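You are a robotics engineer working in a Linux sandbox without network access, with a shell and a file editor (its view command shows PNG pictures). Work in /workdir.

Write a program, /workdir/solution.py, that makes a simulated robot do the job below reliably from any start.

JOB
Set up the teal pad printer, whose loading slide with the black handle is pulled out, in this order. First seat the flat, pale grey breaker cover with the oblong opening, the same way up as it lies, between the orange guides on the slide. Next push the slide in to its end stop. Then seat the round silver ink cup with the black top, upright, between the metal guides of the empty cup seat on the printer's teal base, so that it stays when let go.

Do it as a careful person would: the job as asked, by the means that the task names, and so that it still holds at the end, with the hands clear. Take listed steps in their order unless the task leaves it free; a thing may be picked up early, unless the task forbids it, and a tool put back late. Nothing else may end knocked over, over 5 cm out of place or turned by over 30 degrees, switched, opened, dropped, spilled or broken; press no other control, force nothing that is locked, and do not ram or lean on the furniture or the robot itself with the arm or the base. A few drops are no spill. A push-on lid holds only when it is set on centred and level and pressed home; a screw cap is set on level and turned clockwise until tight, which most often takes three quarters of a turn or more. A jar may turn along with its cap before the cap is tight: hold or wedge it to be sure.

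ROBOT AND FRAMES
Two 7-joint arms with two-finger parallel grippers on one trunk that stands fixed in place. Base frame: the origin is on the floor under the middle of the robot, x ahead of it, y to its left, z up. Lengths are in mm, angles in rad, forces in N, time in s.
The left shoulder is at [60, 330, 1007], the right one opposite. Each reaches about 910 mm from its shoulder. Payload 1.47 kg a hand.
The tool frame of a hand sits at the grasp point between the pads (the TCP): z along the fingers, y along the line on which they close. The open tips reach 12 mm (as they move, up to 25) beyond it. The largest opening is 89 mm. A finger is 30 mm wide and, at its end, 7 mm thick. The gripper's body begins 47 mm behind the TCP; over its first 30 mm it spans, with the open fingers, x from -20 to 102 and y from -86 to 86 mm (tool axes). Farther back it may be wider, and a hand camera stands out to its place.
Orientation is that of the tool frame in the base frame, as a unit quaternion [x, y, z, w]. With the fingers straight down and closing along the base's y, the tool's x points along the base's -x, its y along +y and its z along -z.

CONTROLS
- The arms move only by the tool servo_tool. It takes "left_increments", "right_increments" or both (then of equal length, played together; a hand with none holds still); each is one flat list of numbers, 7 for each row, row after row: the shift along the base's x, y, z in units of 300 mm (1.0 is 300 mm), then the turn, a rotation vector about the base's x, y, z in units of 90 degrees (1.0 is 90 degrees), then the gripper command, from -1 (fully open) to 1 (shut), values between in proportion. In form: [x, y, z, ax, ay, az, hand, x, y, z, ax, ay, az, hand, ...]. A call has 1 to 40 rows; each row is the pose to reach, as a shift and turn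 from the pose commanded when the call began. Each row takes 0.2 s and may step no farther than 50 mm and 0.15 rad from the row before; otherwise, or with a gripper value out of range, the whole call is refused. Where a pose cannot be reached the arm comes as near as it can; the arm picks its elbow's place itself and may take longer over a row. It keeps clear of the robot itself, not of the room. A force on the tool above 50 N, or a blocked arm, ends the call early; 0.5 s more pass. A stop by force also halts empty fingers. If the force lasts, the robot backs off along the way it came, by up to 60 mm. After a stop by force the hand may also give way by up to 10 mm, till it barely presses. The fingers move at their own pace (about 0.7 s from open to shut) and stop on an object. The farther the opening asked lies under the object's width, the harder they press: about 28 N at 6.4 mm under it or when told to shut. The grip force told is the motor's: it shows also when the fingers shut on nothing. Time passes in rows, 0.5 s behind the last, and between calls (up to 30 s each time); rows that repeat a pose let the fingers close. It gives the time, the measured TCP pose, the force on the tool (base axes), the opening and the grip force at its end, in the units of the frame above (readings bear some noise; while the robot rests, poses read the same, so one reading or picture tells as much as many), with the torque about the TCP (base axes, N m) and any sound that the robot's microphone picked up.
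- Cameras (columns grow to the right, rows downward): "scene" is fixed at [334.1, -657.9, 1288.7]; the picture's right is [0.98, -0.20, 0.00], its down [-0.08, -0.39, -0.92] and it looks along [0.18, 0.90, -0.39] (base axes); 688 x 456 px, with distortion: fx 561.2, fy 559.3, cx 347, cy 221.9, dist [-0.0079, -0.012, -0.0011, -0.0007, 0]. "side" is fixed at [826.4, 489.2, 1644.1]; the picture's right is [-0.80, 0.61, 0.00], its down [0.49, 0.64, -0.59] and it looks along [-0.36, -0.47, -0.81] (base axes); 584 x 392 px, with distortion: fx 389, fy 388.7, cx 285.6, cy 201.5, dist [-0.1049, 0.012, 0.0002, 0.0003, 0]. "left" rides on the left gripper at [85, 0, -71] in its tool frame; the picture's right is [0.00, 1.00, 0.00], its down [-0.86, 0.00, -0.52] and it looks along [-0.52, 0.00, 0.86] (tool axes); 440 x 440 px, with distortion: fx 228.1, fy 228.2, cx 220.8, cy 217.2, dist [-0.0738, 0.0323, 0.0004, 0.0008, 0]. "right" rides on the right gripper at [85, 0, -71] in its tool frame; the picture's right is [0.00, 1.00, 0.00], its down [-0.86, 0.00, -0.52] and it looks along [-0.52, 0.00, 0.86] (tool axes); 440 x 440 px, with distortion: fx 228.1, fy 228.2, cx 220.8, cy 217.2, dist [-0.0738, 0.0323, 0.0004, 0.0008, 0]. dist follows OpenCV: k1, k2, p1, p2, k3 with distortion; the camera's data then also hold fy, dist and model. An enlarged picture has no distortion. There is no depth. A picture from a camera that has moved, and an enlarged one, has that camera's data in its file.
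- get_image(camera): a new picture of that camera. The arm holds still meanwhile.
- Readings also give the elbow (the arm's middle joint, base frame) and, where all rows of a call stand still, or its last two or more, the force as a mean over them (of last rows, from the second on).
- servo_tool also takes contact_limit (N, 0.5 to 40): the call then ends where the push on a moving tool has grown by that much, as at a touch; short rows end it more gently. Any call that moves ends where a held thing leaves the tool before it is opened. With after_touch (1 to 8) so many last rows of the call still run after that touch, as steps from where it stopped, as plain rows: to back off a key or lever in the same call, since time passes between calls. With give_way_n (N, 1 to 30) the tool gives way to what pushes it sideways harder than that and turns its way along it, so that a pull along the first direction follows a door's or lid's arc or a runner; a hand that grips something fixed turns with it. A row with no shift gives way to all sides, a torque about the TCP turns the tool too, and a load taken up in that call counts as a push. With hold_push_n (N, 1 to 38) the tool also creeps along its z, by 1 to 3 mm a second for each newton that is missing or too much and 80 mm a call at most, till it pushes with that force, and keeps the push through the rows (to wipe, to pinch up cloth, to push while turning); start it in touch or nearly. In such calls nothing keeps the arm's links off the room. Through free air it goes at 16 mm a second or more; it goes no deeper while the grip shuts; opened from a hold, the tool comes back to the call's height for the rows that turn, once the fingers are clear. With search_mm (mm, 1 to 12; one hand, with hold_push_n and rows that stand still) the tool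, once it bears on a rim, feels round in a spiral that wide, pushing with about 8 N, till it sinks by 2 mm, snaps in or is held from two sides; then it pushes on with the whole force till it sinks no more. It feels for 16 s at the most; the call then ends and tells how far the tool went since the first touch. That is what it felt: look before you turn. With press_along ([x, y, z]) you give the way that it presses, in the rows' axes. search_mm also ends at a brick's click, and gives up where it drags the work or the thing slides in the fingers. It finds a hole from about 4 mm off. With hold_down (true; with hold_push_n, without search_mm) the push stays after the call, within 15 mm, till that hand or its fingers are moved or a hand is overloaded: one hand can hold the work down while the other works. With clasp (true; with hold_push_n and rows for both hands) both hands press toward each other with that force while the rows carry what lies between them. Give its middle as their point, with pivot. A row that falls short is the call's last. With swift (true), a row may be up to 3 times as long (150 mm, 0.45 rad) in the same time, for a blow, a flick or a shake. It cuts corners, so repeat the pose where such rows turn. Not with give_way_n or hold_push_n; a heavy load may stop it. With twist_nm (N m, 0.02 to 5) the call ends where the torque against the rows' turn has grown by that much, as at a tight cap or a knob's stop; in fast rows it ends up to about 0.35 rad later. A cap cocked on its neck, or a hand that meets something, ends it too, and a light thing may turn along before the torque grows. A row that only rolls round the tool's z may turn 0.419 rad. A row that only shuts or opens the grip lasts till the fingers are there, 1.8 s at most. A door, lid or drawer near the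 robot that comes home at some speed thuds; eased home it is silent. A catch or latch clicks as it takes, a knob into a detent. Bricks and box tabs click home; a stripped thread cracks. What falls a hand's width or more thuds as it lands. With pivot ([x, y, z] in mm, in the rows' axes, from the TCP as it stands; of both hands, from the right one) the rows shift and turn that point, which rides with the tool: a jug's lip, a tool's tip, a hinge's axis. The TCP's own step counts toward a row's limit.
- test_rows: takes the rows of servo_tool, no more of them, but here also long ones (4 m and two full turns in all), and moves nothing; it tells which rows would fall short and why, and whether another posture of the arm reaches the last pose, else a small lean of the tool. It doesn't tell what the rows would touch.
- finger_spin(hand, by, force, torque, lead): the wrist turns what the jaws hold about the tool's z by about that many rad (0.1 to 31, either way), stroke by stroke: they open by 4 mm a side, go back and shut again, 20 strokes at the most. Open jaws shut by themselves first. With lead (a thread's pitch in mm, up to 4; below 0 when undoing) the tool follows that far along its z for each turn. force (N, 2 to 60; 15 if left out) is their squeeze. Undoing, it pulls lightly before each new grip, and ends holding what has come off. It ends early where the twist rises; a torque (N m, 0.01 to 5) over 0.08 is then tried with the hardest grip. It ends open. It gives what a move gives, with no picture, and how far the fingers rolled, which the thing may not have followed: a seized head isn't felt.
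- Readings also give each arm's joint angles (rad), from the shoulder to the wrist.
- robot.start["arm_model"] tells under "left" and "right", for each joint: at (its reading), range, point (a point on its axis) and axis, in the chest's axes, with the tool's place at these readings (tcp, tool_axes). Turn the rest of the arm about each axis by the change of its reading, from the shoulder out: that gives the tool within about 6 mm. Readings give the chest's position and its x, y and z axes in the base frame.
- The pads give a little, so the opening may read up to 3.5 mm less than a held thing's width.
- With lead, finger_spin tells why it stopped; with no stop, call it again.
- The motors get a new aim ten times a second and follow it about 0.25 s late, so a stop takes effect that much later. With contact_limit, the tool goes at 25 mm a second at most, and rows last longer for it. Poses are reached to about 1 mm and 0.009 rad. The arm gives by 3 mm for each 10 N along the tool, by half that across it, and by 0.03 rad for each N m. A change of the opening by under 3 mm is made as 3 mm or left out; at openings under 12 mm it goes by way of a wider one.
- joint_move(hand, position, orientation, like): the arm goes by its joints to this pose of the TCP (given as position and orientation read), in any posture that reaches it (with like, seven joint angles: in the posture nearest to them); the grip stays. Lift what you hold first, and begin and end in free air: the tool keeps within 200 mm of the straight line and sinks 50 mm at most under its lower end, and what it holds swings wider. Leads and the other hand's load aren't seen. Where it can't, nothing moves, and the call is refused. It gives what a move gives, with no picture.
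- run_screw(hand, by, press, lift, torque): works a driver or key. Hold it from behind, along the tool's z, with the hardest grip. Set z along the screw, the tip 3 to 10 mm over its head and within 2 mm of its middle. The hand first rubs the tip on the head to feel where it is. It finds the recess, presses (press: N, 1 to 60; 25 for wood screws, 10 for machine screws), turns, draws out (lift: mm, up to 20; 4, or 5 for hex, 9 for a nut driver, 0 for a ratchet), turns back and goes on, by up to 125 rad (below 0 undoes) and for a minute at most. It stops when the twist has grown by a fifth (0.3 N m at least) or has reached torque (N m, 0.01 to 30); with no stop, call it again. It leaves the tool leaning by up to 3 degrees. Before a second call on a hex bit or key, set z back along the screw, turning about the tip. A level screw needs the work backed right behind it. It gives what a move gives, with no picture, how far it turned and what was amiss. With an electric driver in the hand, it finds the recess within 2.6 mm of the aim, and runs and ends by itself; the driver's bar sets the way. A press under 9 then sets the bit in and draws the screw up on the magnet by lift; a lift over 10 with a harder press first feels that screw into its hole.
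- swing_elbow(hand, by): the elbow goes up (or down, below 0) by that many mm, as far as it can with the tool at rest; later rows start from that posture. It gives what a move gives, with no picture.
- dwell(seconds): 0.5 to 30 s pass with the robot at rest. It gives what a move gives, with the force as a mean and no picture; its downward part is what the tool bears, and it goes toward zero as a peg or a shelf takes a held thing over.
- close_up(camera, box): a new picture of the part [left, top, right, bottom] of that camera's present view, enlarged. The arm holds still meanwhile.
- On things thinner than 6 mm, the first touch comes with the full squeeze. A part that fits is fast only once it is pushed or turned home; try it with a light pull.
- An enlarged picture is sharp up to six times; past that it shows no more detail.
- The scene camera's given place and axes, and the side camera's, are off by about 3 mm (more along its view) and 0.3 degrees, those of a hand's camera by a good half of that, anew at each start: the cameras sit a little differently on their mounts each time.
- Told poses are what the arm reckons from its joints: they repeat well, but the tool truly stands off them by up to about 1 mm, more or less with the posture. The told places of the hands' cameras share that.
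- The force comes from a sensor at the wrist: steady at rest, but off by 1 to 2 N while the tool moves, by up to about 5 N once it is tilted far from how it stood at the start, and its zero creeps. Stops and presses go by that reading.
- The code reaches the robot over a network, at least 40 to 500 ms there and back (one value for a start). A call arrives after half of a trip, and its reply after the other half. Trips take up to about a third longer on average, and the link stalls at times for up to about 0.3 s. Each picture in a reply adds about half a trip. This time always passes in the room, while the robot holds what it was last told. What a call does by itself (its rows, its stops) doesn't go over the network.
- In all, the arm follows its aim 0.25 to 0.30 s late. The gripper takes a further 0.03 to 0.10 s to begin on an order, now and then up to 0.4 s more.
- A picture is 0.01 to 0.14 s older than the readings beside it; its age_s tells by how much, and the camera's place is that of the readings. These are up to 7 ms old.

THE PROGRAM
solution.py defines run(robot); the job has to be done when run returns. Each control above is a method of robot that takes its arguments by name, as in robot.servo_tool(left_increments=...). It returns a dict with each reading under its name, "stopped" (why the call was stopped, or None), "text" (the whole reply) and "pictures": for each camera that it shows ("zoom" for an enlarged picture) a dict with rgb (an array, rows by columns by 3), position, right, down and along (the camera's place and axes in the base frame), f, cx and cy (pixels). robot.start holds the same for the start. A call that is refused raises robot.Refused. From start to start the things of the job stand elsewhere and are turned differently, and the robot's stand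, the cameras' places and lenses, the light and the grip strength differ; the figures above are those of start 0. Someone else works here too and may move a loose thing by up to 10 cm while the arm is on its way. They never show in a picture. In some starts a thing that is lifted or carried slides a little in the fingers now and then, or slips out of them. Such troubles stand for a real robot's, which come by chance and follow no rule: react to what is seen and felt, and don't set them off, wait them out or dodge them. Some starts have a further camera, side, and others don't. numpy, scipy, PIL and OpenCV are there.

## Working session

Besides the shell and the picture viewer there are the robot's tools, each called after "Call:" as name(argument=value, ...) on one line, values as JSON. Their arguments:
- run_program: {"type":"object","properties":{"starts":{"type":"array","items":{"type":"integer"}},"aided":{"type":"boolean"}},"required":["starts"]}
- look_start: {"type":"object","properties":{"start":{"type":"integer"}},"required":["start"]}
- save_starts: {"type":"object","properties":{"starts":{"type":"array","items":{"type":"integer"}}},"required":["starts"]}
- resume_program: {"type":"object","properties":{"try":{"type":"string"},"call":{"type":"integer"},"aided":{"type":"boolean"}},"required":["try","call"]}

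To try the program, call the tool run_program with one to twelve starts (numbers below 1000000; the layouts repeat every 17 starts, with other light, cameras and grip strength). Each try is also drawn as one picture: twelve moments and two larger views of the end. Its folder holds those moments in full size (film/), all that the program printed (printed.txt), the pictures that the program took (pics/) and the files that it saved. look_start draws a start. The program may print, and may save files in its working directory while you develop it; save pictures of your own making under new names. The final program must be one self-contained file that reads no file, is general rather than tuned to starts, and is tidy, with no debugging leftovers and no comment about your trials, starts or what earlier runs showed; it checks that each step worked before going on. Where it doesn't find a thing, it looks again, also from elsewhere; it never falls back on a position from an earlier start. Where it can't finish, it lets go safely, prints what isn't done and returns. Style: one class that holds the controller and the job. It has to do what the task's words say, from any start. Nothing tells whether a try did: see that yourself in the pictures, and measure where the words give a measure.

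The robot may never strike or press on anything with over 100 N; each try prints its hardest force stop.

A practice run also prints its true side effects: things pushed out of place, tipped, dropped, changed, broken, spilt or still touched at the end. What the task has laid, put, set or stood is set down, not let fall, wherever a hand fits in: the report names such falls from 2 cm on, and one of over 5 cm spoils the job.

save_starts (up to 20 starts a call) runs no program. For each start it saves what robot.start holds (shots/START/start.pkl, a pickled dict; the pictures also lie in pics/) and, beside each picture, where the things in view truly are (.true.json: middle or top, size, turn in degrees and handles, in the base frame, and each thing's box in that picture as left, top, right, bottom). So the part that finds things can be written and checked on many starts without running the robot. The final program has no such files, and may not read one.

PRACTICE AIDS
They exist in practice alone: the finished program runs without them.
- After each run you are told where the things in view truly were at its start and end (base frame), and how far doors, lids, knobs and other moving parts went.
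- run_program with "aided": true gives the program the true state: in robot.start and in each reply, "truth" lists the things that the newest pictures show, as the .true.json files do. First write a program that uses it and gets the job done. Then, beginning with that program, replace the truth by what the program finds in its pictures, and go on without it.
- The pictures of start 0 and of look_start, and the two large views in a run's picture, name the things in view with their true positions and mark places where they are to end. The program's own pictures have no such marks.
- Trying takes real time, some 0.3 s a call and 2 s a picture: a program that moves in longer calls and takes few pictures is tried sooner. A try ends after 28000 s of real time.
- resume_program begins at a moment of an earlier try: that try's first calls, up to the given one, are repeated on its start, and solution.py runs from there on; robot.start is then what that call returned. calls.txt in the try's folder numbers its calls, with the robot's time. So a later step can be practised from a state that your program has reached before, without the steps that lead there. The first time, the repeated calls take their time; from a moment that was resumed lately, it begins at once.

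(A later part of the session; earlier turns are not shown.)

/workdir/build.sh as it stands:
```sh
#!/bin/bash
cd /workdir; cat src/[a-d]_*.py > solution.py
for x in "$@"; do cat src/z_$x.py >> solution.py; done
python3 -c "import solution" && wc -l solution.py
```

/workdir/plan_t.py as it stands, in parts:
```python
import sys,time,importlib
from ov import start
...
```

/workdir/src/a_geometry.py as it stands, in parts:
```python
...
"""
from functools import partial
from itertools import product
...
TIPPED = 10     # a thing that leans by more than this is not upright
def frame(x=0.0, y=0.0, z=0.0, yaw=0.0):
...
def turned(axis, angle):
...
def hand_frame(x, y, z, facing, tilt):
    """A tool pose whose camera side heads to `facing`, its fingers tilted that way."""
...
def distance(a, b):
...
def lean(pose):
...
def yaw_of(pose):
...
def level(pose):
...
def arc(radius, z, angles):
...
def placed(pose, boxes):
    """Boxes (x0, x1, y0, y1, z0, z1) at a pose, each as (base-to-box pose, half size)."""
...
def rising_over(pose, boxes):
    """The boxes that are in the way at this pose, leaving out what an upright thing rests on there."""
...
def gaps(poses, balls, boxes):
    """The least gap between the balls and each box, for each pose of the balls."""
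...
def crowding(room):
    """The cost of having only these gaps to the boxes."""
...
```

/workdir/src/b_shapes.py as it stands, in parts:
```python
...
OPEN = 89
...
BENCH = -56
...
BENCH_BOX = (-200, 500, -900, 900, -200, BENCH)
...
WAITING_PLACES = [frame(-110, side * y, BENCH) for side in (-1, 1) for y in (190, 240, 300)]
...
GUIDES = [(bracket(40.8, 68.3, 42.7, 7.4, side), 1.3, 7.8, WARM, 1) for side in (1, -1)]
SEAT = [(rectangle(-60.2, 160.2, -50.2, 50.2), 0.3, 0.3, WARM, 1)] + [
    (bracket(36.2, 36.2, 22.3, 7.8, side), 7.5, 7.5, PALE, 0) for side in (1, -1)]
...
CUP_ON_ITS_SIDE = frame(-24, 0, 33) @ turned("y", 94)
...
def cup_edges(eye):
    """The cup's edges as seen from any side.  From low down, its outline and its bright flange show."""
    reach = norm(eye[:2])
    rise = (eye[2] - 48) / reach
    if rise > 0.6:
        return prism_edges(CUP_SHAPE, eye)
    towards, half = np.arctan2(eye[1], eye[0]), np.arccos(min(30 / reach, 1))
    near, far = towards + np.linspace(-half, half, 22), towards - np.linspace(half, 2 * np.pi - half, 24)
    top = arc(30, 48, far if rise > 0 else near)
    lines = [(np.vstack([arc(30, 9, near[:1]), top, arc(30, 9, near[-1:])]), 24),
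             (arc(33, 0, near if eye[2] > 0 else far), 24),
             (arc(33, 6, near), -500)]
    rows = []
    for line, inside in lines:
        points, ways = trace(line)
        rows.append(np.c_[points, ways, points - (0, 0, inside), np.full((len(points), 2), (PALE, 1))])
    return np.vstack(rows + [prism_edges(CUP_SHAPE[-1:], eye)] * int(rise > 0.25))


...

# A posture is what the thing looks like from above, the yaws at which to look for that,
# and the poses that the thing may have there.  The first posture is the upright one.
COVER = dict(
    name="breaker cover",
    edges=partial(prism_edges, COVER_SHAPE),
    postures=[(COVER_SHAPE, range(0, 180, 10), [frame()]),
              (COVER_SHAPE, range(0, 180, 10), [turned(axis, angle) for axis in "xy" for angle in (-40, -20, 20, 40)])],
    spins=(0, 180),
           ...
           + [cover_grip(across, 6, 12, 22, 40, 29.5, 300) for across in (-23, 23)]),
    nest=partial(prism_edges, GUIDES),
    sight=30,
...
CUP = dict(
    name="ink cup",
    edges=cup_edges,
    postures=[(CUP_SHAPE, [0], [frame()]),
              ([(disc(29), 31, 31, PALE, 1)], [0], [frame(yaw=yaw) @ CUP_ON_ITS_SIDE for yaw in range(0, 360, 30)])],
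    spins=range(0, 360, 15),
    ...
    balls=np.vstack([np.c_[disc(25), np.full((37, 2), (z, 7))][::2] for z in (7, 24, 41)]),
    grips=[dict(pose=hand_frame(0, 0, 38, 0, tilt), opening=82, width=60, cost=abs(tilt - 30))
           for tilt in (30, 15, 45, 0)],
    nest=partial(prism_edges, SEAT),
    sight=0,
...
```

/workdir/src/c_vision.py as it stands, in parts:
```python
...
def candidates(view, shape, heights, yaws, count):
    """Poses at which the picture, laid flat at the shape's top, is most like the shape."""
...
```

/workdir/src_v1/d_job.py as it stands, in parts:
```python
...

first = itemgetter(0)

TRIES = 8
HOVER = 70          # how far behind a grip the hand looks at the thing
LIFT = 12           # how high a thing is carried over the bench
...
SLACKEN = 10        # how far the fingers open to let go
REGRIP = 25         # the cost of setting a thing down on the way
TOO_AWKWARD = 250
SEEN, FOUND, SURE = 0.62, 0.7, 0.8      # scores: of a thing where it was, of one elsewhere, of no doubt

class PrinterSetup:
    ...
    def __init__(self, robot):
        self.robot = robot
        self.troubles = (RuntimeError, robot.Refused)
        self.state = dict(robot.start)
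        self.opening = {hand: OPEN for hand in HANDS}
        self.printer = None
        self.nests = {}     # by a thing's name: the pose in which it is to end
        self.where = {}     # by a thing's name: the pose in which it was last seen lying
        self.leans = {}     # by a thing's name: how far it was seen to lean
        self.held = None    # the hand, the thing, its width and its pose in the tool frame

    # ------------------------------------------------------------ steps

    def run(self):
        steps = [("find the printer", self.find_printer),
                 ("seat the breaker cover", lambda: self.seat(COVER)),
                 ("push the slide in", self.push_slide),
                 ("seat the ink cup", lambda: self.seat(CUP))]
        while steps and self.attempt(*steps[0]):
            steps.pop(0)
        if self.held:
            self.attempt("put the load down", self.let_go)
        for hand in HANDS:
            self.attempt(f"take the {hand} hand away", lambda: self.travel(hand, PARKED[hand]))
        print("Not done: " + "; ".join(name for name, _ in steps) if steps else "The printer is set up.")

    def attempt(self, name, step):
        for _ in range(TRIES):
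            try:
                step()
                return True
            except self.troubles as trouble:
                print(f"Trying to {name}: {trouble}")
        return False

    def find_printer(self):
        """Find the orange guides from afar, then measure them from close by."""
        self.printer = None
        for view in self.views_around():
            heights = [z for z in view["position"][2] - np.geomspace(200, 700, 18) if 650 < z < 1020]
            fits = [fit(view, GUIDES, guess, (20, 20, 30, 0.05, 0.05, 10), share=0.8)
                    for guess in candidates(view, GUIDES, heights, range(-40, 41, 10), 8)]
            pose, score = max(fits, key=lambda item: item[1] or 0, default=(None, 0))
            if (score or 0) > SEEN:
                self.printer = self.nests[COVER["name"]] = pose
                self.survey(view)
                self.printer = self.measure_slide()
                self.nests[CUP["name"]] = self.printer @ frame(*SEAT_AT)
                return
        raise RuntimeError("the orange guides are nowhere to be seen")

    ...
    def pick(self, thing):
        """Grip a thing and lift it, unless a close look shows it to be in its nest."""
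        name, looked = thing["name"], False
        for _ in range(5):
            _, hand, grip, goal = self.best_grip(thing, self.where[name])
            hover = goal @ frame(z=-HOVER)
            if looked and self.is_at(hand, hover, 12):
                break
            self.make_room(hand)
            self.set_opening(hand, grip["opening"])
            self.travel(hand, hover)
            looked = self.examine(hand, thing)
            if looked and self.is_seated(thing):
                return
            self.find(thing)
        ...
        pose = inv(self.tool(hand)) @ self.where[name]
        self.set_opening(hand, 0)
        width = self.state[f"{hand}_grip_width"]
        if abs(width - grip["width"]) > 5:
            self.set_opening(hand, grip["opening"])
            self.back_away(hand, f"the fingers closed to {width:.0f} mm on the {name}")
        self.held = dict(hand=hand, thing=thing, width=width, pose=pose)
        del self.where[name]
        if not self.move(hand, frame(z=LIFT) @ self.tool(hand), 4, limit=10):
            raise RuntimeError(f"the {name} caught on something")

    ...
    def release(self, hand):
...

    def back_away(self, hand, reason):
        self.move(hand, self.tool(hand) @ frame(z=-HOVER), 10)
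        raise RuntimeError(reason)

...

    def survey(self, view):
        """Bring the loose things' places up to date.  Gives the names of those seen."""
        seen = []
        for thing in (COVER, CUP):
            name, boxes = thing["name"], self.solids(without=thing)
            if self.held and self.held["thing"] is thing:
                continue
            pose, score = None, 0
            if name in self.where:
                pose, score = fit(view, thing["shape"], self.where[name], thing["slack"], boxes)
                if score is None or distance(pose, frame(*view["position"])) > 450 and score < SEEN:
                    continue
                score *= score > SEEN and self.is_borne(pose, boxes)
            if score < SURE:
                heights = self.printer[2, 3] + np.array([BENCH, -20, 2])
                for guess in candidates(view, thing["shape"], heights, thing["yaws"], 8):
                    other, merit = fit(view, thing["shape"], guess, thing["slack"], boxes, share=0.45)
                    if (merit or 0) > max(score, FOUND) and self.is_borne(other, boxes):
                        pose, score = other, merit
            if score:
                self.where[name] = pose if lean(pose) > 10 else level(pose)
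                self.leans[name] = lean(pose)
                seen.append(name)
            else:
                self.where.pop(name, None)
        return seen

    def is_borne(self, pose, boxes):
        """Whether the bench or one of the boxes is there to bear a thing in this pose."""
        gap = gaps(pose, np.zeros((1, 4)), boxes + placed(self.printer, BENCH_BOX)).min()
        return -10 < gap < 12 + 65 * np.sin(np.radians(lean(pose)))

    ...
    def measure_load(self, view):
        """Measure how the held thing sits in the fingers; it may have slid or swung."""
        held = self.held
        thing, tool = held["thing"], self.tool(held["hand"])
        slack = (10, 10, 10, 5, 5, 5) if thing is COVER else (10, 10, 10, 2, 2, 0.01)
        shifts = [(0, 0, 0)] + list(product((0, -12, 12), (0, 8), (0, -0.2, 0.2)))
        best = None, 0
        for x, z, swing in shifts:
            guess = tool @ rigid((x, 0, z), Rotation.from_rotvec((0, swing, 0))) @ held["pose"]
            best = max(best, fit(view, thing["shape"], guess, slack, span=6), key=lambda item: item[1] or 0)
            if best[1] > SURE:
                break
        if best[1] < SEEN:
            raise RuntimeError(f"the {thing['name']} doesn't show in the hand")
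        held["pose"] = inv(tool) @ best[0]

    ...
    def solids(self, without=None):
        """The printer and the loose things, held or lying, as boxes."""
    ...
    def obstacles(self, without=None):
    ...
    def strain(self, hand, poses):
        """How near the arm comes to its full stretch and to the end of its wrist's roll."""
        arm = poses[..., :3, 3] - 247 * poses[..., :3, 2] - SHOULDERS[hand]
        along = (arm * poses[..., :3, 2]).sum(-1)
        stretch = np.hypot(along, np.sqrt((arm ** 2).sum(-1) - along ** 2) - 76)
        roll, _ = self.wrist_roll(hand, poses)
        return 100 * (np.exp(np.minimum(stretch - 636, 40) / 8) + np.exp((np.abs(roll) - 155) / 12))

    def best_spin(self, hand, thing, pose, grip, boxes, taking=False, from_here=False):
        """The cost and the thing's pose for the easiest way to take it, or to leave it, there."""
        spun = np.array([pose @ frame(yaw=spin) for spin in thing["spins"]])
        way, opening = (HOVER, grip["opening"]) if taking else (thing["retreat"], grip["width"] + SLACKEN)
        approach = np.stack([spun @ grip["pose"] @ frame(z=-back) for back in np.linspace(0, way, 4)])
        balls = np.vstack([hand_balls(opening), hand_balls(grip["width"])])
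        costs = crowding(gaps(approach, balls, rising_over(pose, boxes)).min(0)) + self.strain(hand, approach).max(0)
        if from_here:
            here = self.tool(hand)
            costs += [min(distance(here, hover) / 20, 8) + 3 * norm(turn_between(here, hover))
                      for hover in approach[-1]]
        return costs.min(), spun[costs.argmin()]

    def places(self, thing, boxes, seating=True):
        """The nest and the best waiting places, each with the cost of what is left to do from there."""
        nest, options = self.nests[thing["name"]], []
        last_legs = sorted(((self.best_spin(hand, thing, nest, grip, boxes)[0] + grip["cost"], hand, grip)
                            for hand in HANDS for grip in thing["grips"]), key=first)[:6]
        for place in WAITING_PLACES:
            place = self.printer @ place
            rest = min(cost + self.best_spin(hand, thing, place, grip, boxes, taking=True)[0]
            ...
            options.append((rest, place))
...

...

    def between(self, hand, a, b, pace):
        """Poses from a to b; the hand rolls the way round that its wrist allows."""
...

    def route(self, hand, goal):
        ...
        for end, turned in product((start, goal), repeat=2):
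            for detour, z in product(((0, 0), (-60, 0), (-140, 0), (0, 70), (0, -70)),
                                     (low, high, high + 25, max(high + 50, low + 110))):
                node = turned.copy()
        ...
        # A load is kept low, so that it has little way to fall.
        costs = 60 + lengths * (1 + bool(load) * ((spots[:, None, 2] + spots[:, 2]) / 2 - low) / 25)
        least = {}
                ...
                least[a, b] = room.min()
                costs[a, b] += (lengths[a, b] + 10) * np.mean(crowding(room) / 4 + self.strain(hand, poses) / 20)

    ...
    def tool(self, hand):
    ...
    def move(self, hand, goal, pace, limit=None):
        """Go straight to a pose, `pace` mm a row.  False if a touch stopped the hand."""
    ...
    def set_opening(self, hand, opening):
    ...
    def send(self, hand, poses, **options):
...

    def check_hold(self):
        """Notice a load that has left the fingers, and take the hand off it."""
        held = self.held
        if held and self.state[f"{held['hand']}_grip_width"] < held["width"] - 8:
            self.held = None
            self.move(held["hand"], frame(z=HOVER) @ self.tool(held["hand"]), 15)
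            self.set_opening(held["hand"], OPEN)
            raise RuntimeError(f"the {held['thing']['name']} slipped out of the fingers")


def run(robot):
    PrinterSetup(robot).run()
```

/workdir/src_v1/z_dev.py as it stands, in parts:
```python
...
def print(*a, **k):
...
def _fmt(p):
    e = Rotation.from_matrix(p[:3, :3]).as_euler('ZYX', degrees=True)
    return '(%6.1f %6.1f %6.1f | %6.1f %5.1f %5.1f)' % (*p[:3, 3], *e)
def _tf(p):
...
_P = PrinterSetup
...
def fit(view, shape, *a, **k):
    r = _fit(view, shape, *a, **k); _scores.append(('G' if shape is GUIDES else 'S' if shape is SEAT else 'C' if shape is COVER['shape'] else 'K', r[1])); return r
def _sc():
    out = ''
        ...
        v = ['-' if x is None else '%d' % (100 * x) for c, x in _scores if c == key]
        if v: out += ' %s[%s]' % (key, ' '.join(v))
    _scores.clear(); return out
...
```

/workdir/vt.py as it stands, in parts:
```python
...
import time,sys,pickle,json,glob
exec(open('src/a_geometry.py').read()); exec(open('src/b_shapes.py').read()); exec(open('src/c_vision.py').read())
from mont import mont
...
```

View /workdir/v/a.png

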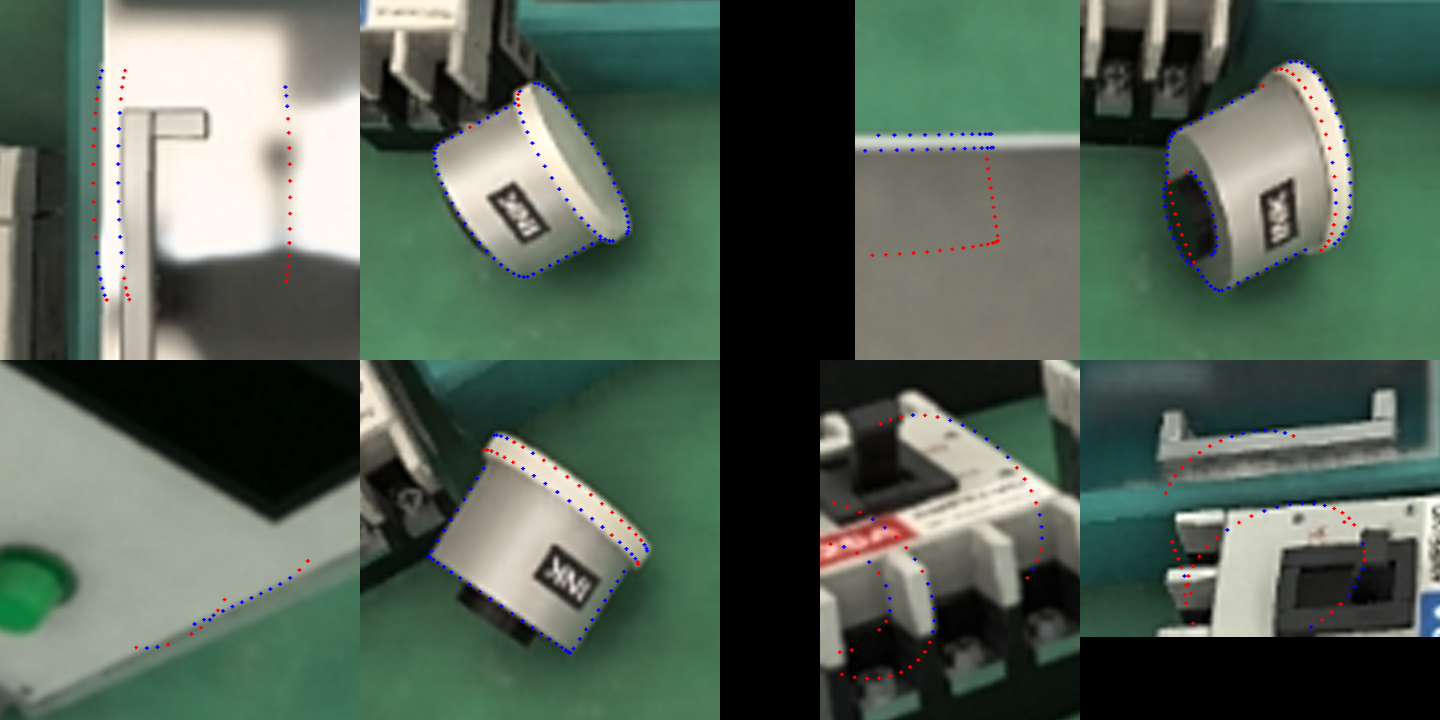

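```bash
cd /workdir && python3 - <<'E'
p='src/a_geometry.py'; s=open(p).read()
s=s.replace("from functools import partial","from collections import Counter\nfrom functools import partial")
open(p,'w').write(s)

p='src/b_shapes.py'; s=open(p).read()
s=s.replace("arc(30, 9, near[:1]), top, arc(30, 9, near[-1:])","arc(30, 10, near[:1]), top, arc(30, 10, near[-1:])").replace("arc(33, 6, near)","arc(33, 7.5, near)")
s=s.replace('''    grips=[dict(pose=hand_frame(0, 0, 38, 0, tilt), opening=82, width=60, cost=abs(tilt - 30))
           for tilt in (30, 15, 45, 0)],
''','''    grips=([cup_grip(hand_frame(0, 0, 38, 0, tilt), 60, abs(tilt - 30)) for tilt in (30, 15, 45, 0)]
           # A cup on its side is stood up with a steep grip, or first moved clear by its two ends.
           + [cup_grip(hand_frame(x, 0, 38, 0, tilt), 60, 50) for x, tilt in ((-6, 55), (-6, 68), (6, -30))]
           + [cup_grip(frame(-6, 0, 28) @ turned("y", 90) @ frame(yaw=yaw), 56, 80) for yaw in (90, -90)]),
    sideways=[frame(yaw=yaw) @ CUP_ON_ITS_SIDE for yaw in (0, 90, -90)],
''')
s=s.replace('''    nest=partial(prism_edges, GUIDES),''','''    sideways=[],
    nest=partial(prism_edges, GUIDES),''')
s=s.replace('''# A posture is what''','''def cup_grip(pose, width, cost):
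    return dict(pose=pose, opening=width + 22, width=width, cost=cost)


# A posture is what''')
open(p,'w').write(s)

p='src/d_job.py'; s=open(p).read()
def rep(a,b,n=1):
    global s
    assert s.count(a)>=1,a
    s=s.replace(a,b)
rep("fit(view, GUIDES, guess,",'fit(view, COVER["nest"], guess,')
rep('''        self.held = None    # the hand, the thing, its width and its pose in the tool frame
''','''        self.held = None    # the hand, the thing, its width and its pose in the tool frame
        self.choice = None  # the hand and the grip last chosen
        self.setbacks = Counter()
''')
rep('''                print(f"Trying to {name}: {trouble}")
''','''                print(f"Trying to {name}: {trouble}")
                self.setbacks[self.choice] += 1
''')
rep('''            if self.held:
                hand = self.held["hand"]
                if self.move(hand, frame(z=-150) @ self.tool(hand), 3, limit=4):
                    raise
                self.release(hand)
''','''            if self.held:
                self.lower_to_touch(self.held["hand"])
                self.release(self.held["hand"])
''')
rep('''            hover = goal @ frame(z=-HOVER)
''','''            hover, self.choice = goal @ frame(z=-HOVER), (hand, id(grip))
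''')
rep('''        if not self.move(hand, frame(z=LIFT) @ self.tool(hand), 4, limit=10):''',
'''        room_to_turn = 25 * (self.leans[name] > TIPPED)
        if not self.move(hand, frame(z=LIFT + room_to_turn) @ self.tool(hand), 4, limit=10):''')
rep('''    def back_away(''','''    def lower_to_touch(self, hand):
        if self.move(hand, frame(z=-150) @ self.tool(hand), 3, limit=4):
            raise RuntimeError("there is nothing under the hand to set its load on")

    def back_away(''')
rep('''            self.survey(view)

    def nearest_hands''','''            self.survey(view, sought=thing)

    def nearest_hands''')
old=s[s.index('    def survey(self, view):'):s.index('    def is_borne(')]
rep(old,'''    def survey(self, view, sought=None):
        """Bring the loose things' places up to date.  Gives the names of those seen."""
        seen = []
        for thing in (COVER, CUP):
            name, boxes = thing["name"], self.solids(without=thing)
            if self.held and self.held["thing"] is thing:
                continue
            pose, score = None, 0
            if name in self.where:
                pose, score = fit(view, thing["edges"], self.where[name], RESTING, boxes)
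                if score is None or distance(pose, frame(*view["position"])) > 450 and score < SEEN:
                    continue
                score *= score > SEEN and self.is_borne(pose, boxes)
            for posture, slack in zip(thing["postures"], (RESTING, TUMBLED) if thing is sought else (RESTING,)):
                if score < SURE:
                    pose, score = max([(pose, score), *self.search(view, thing, posture, slack, boxes)], key=second)
            if score:
                self.where[name] = pose if lean(pose) > TIPPED else level(pose)
                self.leans[name] = lean(pose)
                seen.append(name)
            else:
                self.where.pop(name, None)
        return seen

    def search(self, view, thing, posture, slack, boxes):
        """The poses, with their scores, in which the picture shows a thing in this posture."""
        shape, yaws, poses = posture
        heights = self.printer[2, 3] + np.array([BENCH, -20, 2])
        for spot, guess in product(candidates(view, shape, heights, yaws, 8), poses):
            pose, score = fit(view, thing["edges"], spot @ guess, slack, boxes, share=0.45)
            if (score or 0) > FOUND and self.is_borne(pose, boxes):
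                yield pose, score

''')
rep("first = itemgetter(0)\n","first, second = itemgetter(0), itemgetter(1)\n")
rep("TOO_AWKWARD = 250\n","SETBACK = 25        # the added cost of a grip each time that it has gone wrong\nTOO_AWKWARD = 250\nRESTING, TUMBLED = (20, 20, 5, 2, 2, 20), (20, 20, 15, 10, 10, 20)\n")
rep("(10, 10, 10, 2, 2, 0.01)","(10, 10, 10, 2, 2, 2)")
rep('fit(view, thing["shape"], guess, slack, span=6)','fit(view, thing["edges"], guess, slack, span=6)')
rep('''        """How near the arm comes to its full stretch and to the end of its wrist's roll."""''','''        """How near the arm comes to its full stretch, its full fold, and the ends of its wrist's range."""''')
rep('''        return 100 * (np.exp(np.minimum(stretch - 636, 40) / 8) + np.exp((np.abs(roll) - 155) / 12))''',
'''        tilt = np.degrees(np.arccos(np.clip(-poses[..., 2, 2], -1, 1)))
        excess = (stretch - 636) / 8, (195 - stretch) / 12, (np.abs(roll) - 155) / 12, (tilt - 76) / 4
        return 100 * np.exp(np.minimum(excess, 5)).sum(0)''')
rep('''        costs = crowding(gaps(approach, balls, rising_over(pose, boxes)).min(0)) + self.strain(hand, approach).max(0)
''','''        boxes = rising_over(pose, boxes + placed(self.printer, BENCH_BOX))
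        costs = crowding(gaps(approach, balls, boxes).min(0)) + self.strain(hand, approach).max(0)
''')
old=s[s.index('    def places('):s.index('    def between(')]
rep(old,'''    def places(self, thing, pose, boxes, seating=True):
        """The nest and the best waiting places, each with the cost of what is left to do from there."""
        nest = self.nests[thing["name"]]
        last_legs = sorted(((self.best_spin(hand, thing, nest, grip, boxes)[0] + grip["cost"], hand, grip)
                            for hand in HANDS for grip in thing["grips"]), key=first)[:6]

        def option(spot, posture):
            place = self.printer @ spot @ posture
            rest = min(cost + self.best_spin(hand, thing, place, grip, boxes, taking=True)[0]
                       for cost, hand, grip in last_legs)
            around = gaps(place, thing["balls"], rising_over(self.printer @ spot, boxes))
            return REGRIP + min(rest, 300) + crowding(around), place

        options = [(0, nest)] * seating
        for postures in ([frame()], thing["sideways"] * int(lean(pose) > 45)):
            options += sorted((option(*pair) for pair in product(WAITING_PLACES, postures)), key=first)[:3]
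        return options

    def best_grip(self, thing, pose):
        """The cost, hand, grip and tool pose that bring a lying thing most easily to its nest."""
        boxes, options = self.obstacles(without=thing), []
        places = self.places(thing, pose, boxes)
        for hand, grip in product(HANDS, thing["grips"]):
            cost, spun = self.best_spin(hand, thing, pose, grip, boxes, taking=True, from_here=True)
            if cost < TOO_AWKWARD:
                cost += min(rest + self.best_spin(hand, thing, place, grip, boxes)[0] for rest, place in places)
                cost += grip["cost"] + SETBACK * self.setbacks[hand, id(grip)]
                options.append((cost, hand, grip, spun @ grip["pose"]))
        if not options:
            del self.where[thing["name"]]
            raise RuntimeError(f"no hand fits round the {thing['name']}")
        return min(options, key=first)

    def best_place(self, seating):
        """Where to set the held thing down, and whether that is its nest."""
        hand, thing = self.held["hand"], self.held["thing"]
        boxes, grip = self.obstacles(without=thing), dict(self.held, pose=inv(self.held["pose"]))
        options = [(rest, *self.best_spin(hand, thing, place, grip, boxes, from_here=True))
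                   for rest, place in self.places(thing, self.tool(hand) @ self.held["pose"], boxes, seating)]
        rest, _, target = min(options, key=lambda option: option[0] + option[1])
        return target, rest == 0

''')
rep("- low) / 25)","- low) / 12)")
old=s[s.index('    def check_hold('):s.index('def run(robot)')]
rep(old,'''    def check_hold(self):
        """Notice a load that has left the fingers, and take the hand off it."""
        if not self.held or self.state[f"{self.held['hand']}_grip_width"] > self.held["width"] - 8:
            return
        hand, name, self.held = self.held["hand"], self.held["thing"]["name"], None
        self.send(hand, [self.tool(hand)] * 4)
        width = self.state[f"{hand}_grip_width"]
        if width > 5:   # the fingers have caught a narrower part of it
            self.lower_to_touch(hand)
            self.set_opening(hand, min(width + SLACKEN, OPEN))
        self.move(hand, frame(z=HOVER) @ self.tool(hand), 15)
        self.set_opening(hand, OPEN)
        raise RuntimeError(f"the {name} slipped out of the fingers")


''')
open(p,'w').write(s)

p='src/z_dev.py'; s=open(p).read()
s=s.replace("'G' if shape is GUIDES else 'S' if shape is SEAT else 'C' if shape is COVER['shape'] else 'K'","'G' if shape is COVER['nest'] else 'S' if shape is CUP['nest'] else 'C' if shape is COVER['edges'] else 'K'")
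s=s.replace("if v: out += ' %s[%s]' % (key, ' '.join(v))","if len(v) > 10: v = v[:1] + ['|'] + sorted([x for x in v[1:] if x != '-'], key=int)[::-1][:6]\n        if v: out += ' %s[%s]' % (key, ' '.join(v))")
s=s.replace("""    e = Rotation.from_matrix(p[:3, :3]).as_euler('ZYX', degrees=True)
    return '(%6.1f %6.1f %6.1f | %6.1f %5.1f %5.1f)' % (*p[:3, 3], *e)""","""    return '(%6.1f %6.1f %6.1f | %6.1f' % (*p[:3, 3], yaw_of(p)) + (' lean %.1f to %.0f)' % (lean(p), np.degrees(np.arctan2(p[1, 2], p[0, 2]))) if lean(p) > .3 else ')')""")
open(p,'w').write(s)
E
sed -i 's/^import sys,time,importlib/import sys,time,importlib,os\nos.environ["DEVOUT"]="1"/' plan_t.py
./build.sh dev && python3 plan_t.py 0 1 2 7 8 11 2>&1 | cut -c1-260
```

```text
1035 solution.py
----- 0
grip 96 right (  -0.0  -38.6   24.4 | f  90.0 t 15.0) ( 549.8 -153.4  844.4 | f   8.0 t 15.0) 1.1s
route right [('( 531.9 -155.9  912.0 | f   8.0 t 15.0)', 57)] 0.0s
place ( 530.0 -146.0  820.0 |  180.0) False 0.3s
route right [('( 530.0 -184.6  856.4 | f  90.0 t 15.0)', 15)] 0.8s
grip 53 right (  -0.0   -4.6   24.4 | f  90.0 t 15.0) ( 530.0 -150.6  844.4 | f  90.0 t 15.0) 1.2s
route right [('( 530.0 -168.7  912.0 | f  90.0 t 15.0)', 58)] 0.0s
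place ( 640.0   44.0  876.0 |  180.0) True 0.3s
route right [('( 530.0 -150.6  924.4 | f  90.0 t 15.0)', 22), ('( 530.0  -80.6  949.4 | f  90.0 t 15.0)', 15), ('( 640.0   39.4  924.4 | f  90.0 t 15.0)', 15)] 1.8s
grip 10 left (   0.0    0.0   38.0 | f  -0.0 t 30.0) ( 519.0  311.0  858.0 | f  -0.0 t 30.0) 3.3s
route left [('( 484.0  311.0  918.6 | f  -0.0 t 30.0)', 39)] 0.0s
place ( 780.0  250.0  870.0 |    0.0) True 1.6s
route left [('( 720.0  250.0  932.0 | f  -0.0 t 30.0)', 12), ('( 780.0  250.0  932.0 | f  -0.0 t 30.0)', 24)] 0.4s
----- 1
grip 136 right (  -0.0    0.0   21.1 | f  90.0 t  0.0) ( 636.0 -225.0  841.1 | f  73.0 t  0.0) 0.9s
route right [('( 636.0 -225.0  911.1 | f  73.0 t  0.0)', 55)] 0.1s
place ( 580.0 -206.0  820.0 |    0.0) False 0.3s
route right [('( 580.0 -206.0  853.1 | f  90.0 t  0.0)', 22)] 0.1s
grip 111 left (  -0.0   -8.8   26.2 | f  90.0 t 30.0) ( 580.0 -197.2  846.2 | f -90.0 t 30.0) 1.2s
route left [('( 580.0 -162.2  906.9 | f -90.0 t 30.0)', 48)] 0.1s
place ( 690.0   94.0  876.0 |    0.0) True 0.3s
route left [('( 580.0 -127.2  951.2 | f -90.0 t 30.0)', 22), ('( 690.0  102.8  926.2 | f -90.0 t 30.0)', 10)] 2.6s
grip 10 left (   0.0    0.0   38.0 | f  -0.0 t 30.0) ( 574.0  378.0  858.0 | f  -0.0 t 30.0) 2.8s
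route left [('( 539.0  378.0  918.6 | f  -0.0 t 30.0)', 39)] 0.0s
place ( 830.0  300.0  870.0 |    0.0) True 1.5s
route left [('( 770.0  300.0  932.0 | f  -0.0 t 30.0)', 12), ('( 830.0  300.0  932.0 | f  -0.0 t 30.0)', 24)] 0.5s
----- 2
grip 54 right (  -0.0   -4.6   24.4 | f  90.0 t 15.0) ( 575.1 -312.4  844.4 | f 104.0 t 15.0) 1.0s
route right [('( 579.5 -330.0  912.0 | f 104.0 t 15.0)', 46)] 0.0s
place ( 640.0   -6.0  876.0 |    0.0) True 0.3s
route right [('( 575.1 -242.4  924.4 | f  90.0 t 15.0)', 22), ('( 580.0  -10.6  949.4 | f  90.0 t 15.0)', 16), ('( 640.0  -10.6  924.4 | f  90.0 t 15.0)', 15)] 1.9s
grip 9 left (   0.0    0.0   38.0 | f  -0.0 t 30.0) ( 483.0  -82.0  858.0 | f  -0.0 t 30.0) 3.4s
route left [('( 448.0  -82.0  918.6 | f  -0.0 t 30.0)', 38)] 0.0s
place ( 780.0  200.0  870.0 |    0.0) True 1.5s
route left [('( 483.0  -12.0  870.0 | f  -0.0 t 30.0)', 22), ('( 640.0  200.0  870.0 | f  -0.0 t 30.0)', 18), ('( 640.0  200.0  932.0 | f  -0.0 t 30.0)', 20), ('( 780.0  200.0  932.0 | f  -0.0 t 30.0)', 24)] 0.7s
----- 7
grip 49 right (  -0.0   -4.6   24.4 | f  90.0 t 15.0) ( 543.3 -179.7  844.4 | f  36.0 t 15.0) 1.1s
route right [('( 528.7 -190.3  912.0 | f  36.0 t 15.0)', 48)] 0.0s
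place ( 640.0   -6.0  876.0 |  180.0) True 0.2s
route right [('( 543.3 -179.7  924.4 | f  36.0 t 15.0)', 22), ('( 543.3 -109.7  949.4 | f  36.0 t 15.0)', 19), ('( 640.0  -10.6  924.4 | f  90.0 t 15.0)', 15)] 1.6s
grip 10 left (   0.0    0.0   38.0 | f  -0.0 t 30.0) ( 486.0  224.0  858.0 | f  15.0 t 30.0) 3.3s
route left [('( 452.2  214.9  918.6 | f  15.0 t 30.0)', 37)] 0.0s
place ( 780.0  200.0  870.0 |    0.0) True 1.4s
route left [('( 720.0  200.0  932.0 | f  15.0 t 30.0)', 14), ('( 780.0  200.0  932.0 | f  15.0 t 30.0)', 24)] 0.4s
----- 8
grip 85 right (  -0.0   -4.6   24.4 | f  90.0 t 15.0) ( 561.7 -132.5  844.4 | f  86.0 t 15.0) 1.0s
route right [('( 560.4 -150.6  912.0 | f  86.0 t 15.0)', 38)] 0.0s
place ( 640.0   -6.0  876.0 |    0.0) True 0.3s
route right [('( 561.7 -202.5  856.4 | f  86.0 t 15.0)', 11), ('( 561.7 -202.5  924.4 | f  90.0 t 15.0)', 22), ('( 561.7 -132.5  949.4 | f  90.0 t 15.0)', 16), ('( 561.7  -62.5  949.4 | f  90.0 t 15.0)', 25), ('( 640.0  -10.6  924.4 | f  90.0 t 15.0)', 15)] 2.
grip 9 left (   0.0    0.0   38.0 | f  -0.0 t 30.0) ( 575.0  229.0  858.0 | f  -0.0 t 30.0) 3.3s
route left [('( 540.0  229.0  918.6 | f  -0.0 t 30.0)', 39)] 0.0s
place ( 780.0  200.0  870.0 |    0.0) True 1.6s
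route left [('( 640.0  200.0  932.0 | f  -0.0 t 30.0)', 22), ('( 780.0  200.0  932.0 | f  -0.0 t 30.0)', 24)] 0.5s
----- 11
grip 159 right (  -0.0  -16.0   21.1 | f  90.0 t  0.0) ( 594.3 -166.3  841.1 | f 153.0 t  0.0) 0.8s
route right [('( 594.3 -166.3  911.1 | f 153.0 t  0.0)', 28)] 0.1s
place ( 530.0 -246.0  820.0 |  180.0) False 0.3s
route right [('( 530.0 -262.0  853.1 | f  90.0 t  0.0)', 18)] 0.9s
grip 51 right (  -0.0   -4.6   24.4 | f  90.0 t 15.0) ( 530.0 -250.6  844.4 | f  90.0 t 15.0) 1.2s
route right [('( 530.0 -268.7  912.0 | f  90.0 t 15.0)', 58)] 0.0s
place ( 640.0   -6.0  876.0 |  180.0) True 0.3s
route right [('( 530.0 -180.6  949.4 | f  90.0 t 15.0)', 22), ('( 580.0  -10.6  949.4 | f  90.0 t 15.0)', 25), ('( 640.0  -10.6  924.4 | f  90.0 t 15.0)', 15)] 2.1s
grip 11 left (   0.0    0.0   38.0 | f  -0.0 t 30.0) ( 485.0  272.0  858.0 | f  30.0 t 30.0) 3.3s
route left [('( 454.7  254.5  918.6 | f  30.0 t 30.0)', 38)] 0.1s
place ( 780.0  200.0  870.0 |  -15.0) True 1.6s
route left [('( 720.0  200.0  932.0 | f  15.0 t 30.0)', 14), ('( 780.0  200.0  932.0 | f  15.0 t 30.0)', 24)] 0.5s
```

```bash
cd /workdir && python3 - <<'E'
p='src/d_job.py'; s=open(p).read()
def rep(a,b,n=1):
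    global s
    assert s.count(a)>=1,a
    s=s.replace(a,b)
rep('''            for detour, z in product(((0, 0), (-60, 0), (-140, 0), (0, 70), (0, -70)),
                                     (low, high, high + 25, max(high + 50, low + 110))):''','''            for detour, z in product(DETOURS, (low, high, high + 35, max(high + 60, low + 110))):''')
rep("RESTING, TUMBLED =","DETOURS = ((0, 0), (-55, 0), (-125, 0), (0, 70), (0, -70), (-55, 170), (-55, -170))\nRESTING, TUMBLED =")
rep("np.mean(crowding(room) / 4 + self.strain","np.mean(crowding(1.5 * room) / 1.5 + self.strain")
rep("- low) / 12)","- low) / 16)")
rep("costs = 60 + lengths","costs = 50 + lengths")
open(p,'w').write(s)
E
./build.sh dev && (python3 plan_t.py 0 1 2 3 4 5 6 7 8 > v/p1.txt & python3 plan_t.py 9 10 11 12 13 14 15 16 > v/p2.txt; wait); cat v/p1.txt v/p2.txt | grep -A1 -E "^---|^place.*True" | grep -E "^---|^route" | sed 's/  */ /g; s/\.[0-9] / /g' | cut -c1-260
```

```text
1035 solution.py
----- 0
route right [('( 530 -150 924 | f 90 t 15.0)', 22), ('( 530 -80 959 | f 90 t 15.0)', 20), ('( 640 39 924 | f 90 t 15.0)', 15)] 2.0s
route left [('( 655 250 932 | f -0 t 30.0)', 22), ('( 780 250 932 | f -0 t 30.0)', 24)] 0.4s
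----- 1
route left [('( 635 -67 926 | f -90 t 30.0)', 21), ('( 635 102 961 | f -90 t 30.0)', 19), ('( 690 102 926 | f -90 t 30.0)', 12)] 2.2s
route left [('( 705 300 932 | f -0 t 30.0)', 22), ('( 830 300 932 | f -0 t 30.0)', 24)] 0.4s
----- 2
route right [('( 520 -142 959 | f 90 t 15.0)', 22), ('( 640 -10 924 | f 90 t 15.0)', 15)] 1.6s
route left [('( 428 88 870 | f -0 t 30.0)', 22), ('( 725 200 932 | f -0 t 30.0)', 15), ('( 780 200 932 | f -0 t 30.0)', 24)] 0.9s
----- 3
route right [('( 530 -150 924 | f 90 t 15.0)', 22), ('( 530 -80 959 | f 90 t 15.0)', 20), ('( 640 39 924 | f 90 t 15.0)', 15)] 2.0s
route left [('( 655 250 932 | f -30 t 30.0)', 22), ('( 780 250 932 | f -30 t 30.0)', 24)] 0.6s
----- 4
route left [('( 580 -67 961 | f -90 t 30.0)', 22), ('( 690 102 926 | f -90 t 30.0)', 12)] 1.7s
route left [('( 775 300 932 | f -0 t 30.0)', 13), ('( 830 300 932 | f -0 t 30.0)', 24)] 0.4s
----- 5
route right [('( 540 -240 856 | f 90 t 15.0)', 22), ('( 585 -130 924 | f 90 t 15.0)', 21), ('( 585 39 959 | f 90 t 15.0)', 19), ('( 640 39 924 | f 90 t 15.0)', 15)] 1.5s
route left [('( 655 250 932 | f -0 t 30.0)', 22), ('( 780 250 932 | f -0 t 30.0)', 24)] 0.5s
----- 6
route right [('( 544 -187 856 | f 90 t 15.0)', 22), ('( 585 -129 924 | f 90 t 15.0)', 21), ('( 585 40 959 | f 90 t 15.0)', 19), ('( 640 40 924 | f 90 t 15.0)', 15)] 1.6s
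route left [('( 655 251 932 | f -0 t 30.0)', 22), ('( 780 251 932 | f -0 t 30.0)', 24)] 0.5s
----- 7
route right [('( 543 -179 924 | f 36 t 15.0)', 22), ('( 543 -109 959 | f 36 t 15.0)', 24), ('( 640 -10 924 | f 90 t 15.0)', 15)] 1.7s
route left [('( 725 200 932 | f 15 t 30.0)', 13), ('( 780 200 932 | f 15 t 30.0)', 24)] 0.4s
----- 8
route right [('( 561 -202 856 | f 86 t 15.0)', 11), ('( 585 -180 924 | f 86 t 15.0)', 22), ('( 561 -62 959 | f 86 t 15.0)', 19), ('( 640 -10 924 | f 90 t 15.0)', 15)] 2.5s
route left [('( 655 200 932 | f -0 t 30.0)', 22), ('( 780 200 932 | f -0 t 30.0)', 24)] 0.4s
----- 9
route right [('( 529 -63 959 | f 63 t 15.0)', 12), ('( 640 39 924 | f 90 t 15.0)', 15)] 2.1s
route left [('( 655 250 932 | f -30 t 30.0)', 22), ('( 780 250 932 | f -30 t 30.0)', 24)] 0.6s
----- 10
route right [('( 537 -145 856 | f 90 t 15.0)', 22), ('( 585 -80 924 | f 90 t 15.0)', 21), ('( 585 89 959 | f 90 t 15.0)', 19), ('( 640 89 924 | f 90 t 15.0)', 15)] 1.6s
route left [('( 655 300 932 | f -0 t 30.0)', 22), ('( 780 300 932 | f -0 t 30.0)', 24)] 0.4s
----- 11
route right [('( 585 -180 924 | f 90 t 15.0)', 21), ('( 585 -10 959 | f 90 t 15.0)', 19), ('( 640 -10 924 | f 90 t 15.0)', 15)] 2.5s
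route left [('( 725 200 932 | f 15 t 30.0)', 13), ('( 780 200 932 | f 15 t 30.0)', 24)] 0.4s
----- 12
route right [('( 522 -95 959 | f 90 t 15.0)', 22), ('( 640 39 924 | f 90 t 15.0)', 15)] 1.6s
route left [('( 725 250 932 | f -0 t 30.0)', 13), ('( 780 250 932 | f -0 t 30.0)', 24)] 0.4s
----- 13
route right [('( 514 -106 856 | f 90 t 15.0)', 22), ('( 585 -80 924 | f 90 t 15.0)', 21), ('( 585 89 959 | f 90 t 15.0)', 19), ('( 640 89 924 | f 90 t 15.0)', 15)] 1.5s
route left [('( 655 300 870 | f -0 t 30.0)', 16), ('( 655 300 932 | f -0 t 30.0)', 16), ('( 780 300 932 | f -0 t 30.0)', 24)] 0.5s
----- 14
route right [('( 523 -95 856 | f 90 t 15.0)', 22), ('( 585 -80 924 | f 90 t 15.0)', 21), ('( 585 89 959 | f 90 t 15.0)', 19), ('( 640 89 924 | f 90 t 15.0)', 15)] 1.5s
route left [('( 655 300 932 | f -0 t 30.0)', 22), ('( 780 300 932 | f -0 t 30.0)', 24)] 0.4s
----- 15
route right [('( 495 -101 856 | f 90 t 15.0)', 22), ('( 585 -80 924 | f 90 t 15.0)', 21), ('( 585 89 959 | f 90 t 15.0)', 19), ('( 640 89 924 | f 90 t 15.0)', 15)] 1.7s
route left [('( 655 300 870 | f -15 t 30.0)', 15), ('( 655 300 932 | f -15 t 30.0)', 15), ('( 780 300 932 | f -15 t 30.0)', 24)] 0.6s
----- 16
route right [('( 561 -198 924 | f 59 t 15.0)', 22), ('( 585 -10 959 | f 90 t 15.0)', 20), ('( 640 -10 924 | f 90 t 15.0)', 15)] 2.0s
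route left [('( 725 200 932 | f -0 t 30.0)', 12), ('( 780 200 932 | f -0 t 30.0)', 24)] 0.4s
```

```bash
cd /workdir && sed -i 's/(low, high, high + 35, max(high + 60, low + 110))/(low, high, high + 16, max(high + 50, low + 110))/; s/^DETOURS = .*/DETOURS = ((0, 0), (-48, 0), (-125, 0), (0, 70), (0, -70), (-48, 170), (-48, -170))/' src/d_job.py && ./build.sh dev && (python3 plan_t.py 0 1 2 3 4 5 6 7 8 > v/p1.txt & python3 plan_t.py 9 10 11 12 13 14 15 16 > v/p2.txt; wait); cat v/p1.txt v/p2.txt | grep -A1 -E "^---|^place.*True" | grep -E "^route" | sed 's/  */ /g; s/\.[0-9] / /g; s/| f [-0-9]* t [0-9.]*//g' | cut -c1-260 | awk 'NR%2==1'
cat > src/z_drop.py <<'E'


# ---- practice only: let go of each thing once near an edge
_rng = np.random.default_rng(int(abs(hash(str(time.time()))) % 2 ** 31))
_todo = {COVER['name']: _rng.uniform(70, 150), CUP['name']: _rng.uniform(38, 66)}
_send0 = _P.send
def _dropping(s, hand, poses, **k):
    h = s.held
    if h and h['thing']['name'] in _todo:
        n = h['thing']['name']
        for i, p in enumerate(poses):
            q = (inv(s.printer) @ p @ h['pose'])[:3, 3]
            if q[2] > 0 and (abs(q[1]) < _todo[n] if n == COVER['name'] else q[0] > _todo[n]):
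                q0 = (inv(s.printer) @ (poses[i - 1] if i else s.tool(hand)) @ h['pose'])[:3, 3]
                t = _todo.pop(n); f = (t - q0[0]) / (q[0] - q0[0]) if n != COVER['name'] else 1
                p = p.copy(); p[:3, 3] -= (1 - np.clip(f, 0, 1)) * s.printer[:3, :3] @ (q - q0)
                _send0(s, hand, list(poses[:i]) + [p, p])
                print('DROP', n, (inv(s.printer) @ s.tool(hand) @ h['pose'])[:3, 3].round())
                s.opening[hand] = OPEN; _send0(s, hand, [s.tool(hand)] * 5)
                s.held = None
                s.move(hand, frame(z=HOVER) @ s.tool(hand), 15)
                raise RuntimeError('practice drop of ' + n)
    _send0(s, hand, poses, **k)
_P.send = _dropping
E
./build.sh dev drop
```

```text
1035 solution.py
route right [('( 530 -150 924 )', 22), ('( 530 -80 974 )', 25), ('( 640 39 924 )', 15)] 3.4s
route left [('( 580 -127 858 )', 22), ('( 642 -67 942 )', 14), ('( 642 102 942 )', 14), ('( 690 102 926 )', 12)] 3.1s
route right [('( 575 -242 924 )', 22), ('( 592 -10 940 )', 17), ('( 640 -10 924 )', 15)] 2.6s
route right [('( 530 -150 924 )', 22), ('( 530 -80 974 )', 25), ('( 640 39 924 )', 15)] 3.4s
route left [('( 580 -67 942 )', 22), ('( 690 102 926 )', 11)] 2.5s
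route right [('( 492 -140 856 )', 22), ('( 492 -140 940 )', 22), ('( 592 39 940 )', 16), ('( 640 39 924 )', 15)] 2.1s
route right [('( 544 -187 856 )', 22), ('( 544 -117 940 )', 18), ('( 592 40 940 )', 16), ('( 640 40 924 )', 15)] 2.0s
route right [('( 543 -179 940 )', 22), ('( 592 -10 940 )', 17), ('( 640 -10 924 )', 15)] 2.3s
route right [('( 561 -202 856 )', 11), ('( 561 -202 940 )', 22), ('( 592 -10 940 )', 19), ('( 640 -10 924 )', 15)] 3.3s
route right [('( 536 -63 974 )', 22), ('( 640 39 924 )', 15)] 3.1s
route right [('( 592 89 974 )', 15), ('( 640 89 924 )', 15)] 2.5s
route right [('( 530 -180 940 )', 22), ('( 592 -10 940 )', 16), ('( 640 -10 924 )', 15)] 3.3s
route right [('( 577 -195 924 )', 22), ('( 592 39 940 )', 18), ('( 640 39 924 )', 15)] 2.4s
route right [('( 521 -106 856 )', 22), ('( 521 -106 940 )', 22), ('( 592 89 940 )', 16), ('( 640 89 924 )', 15)] 2.2s
route right [('( 530 -95 856 )', 22), ('( 530 -95 940 )', 22), ('( 592 89 940 )', 16), ('( 640 89 924 )', 15)] 1.9s
route right [('( 502 -101 856 )', 22), ('( 502 -101 940 )', 22), ('( 592 89 940 )', 16), ('( 640 89 924 )', 15)] 2.1s
route right [('( 561 -198 924 )', 22), ('( 592 -10 940 )', 14), ('( 640 -10 924 )', 15)] 2.3s
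1059 solution.py
```

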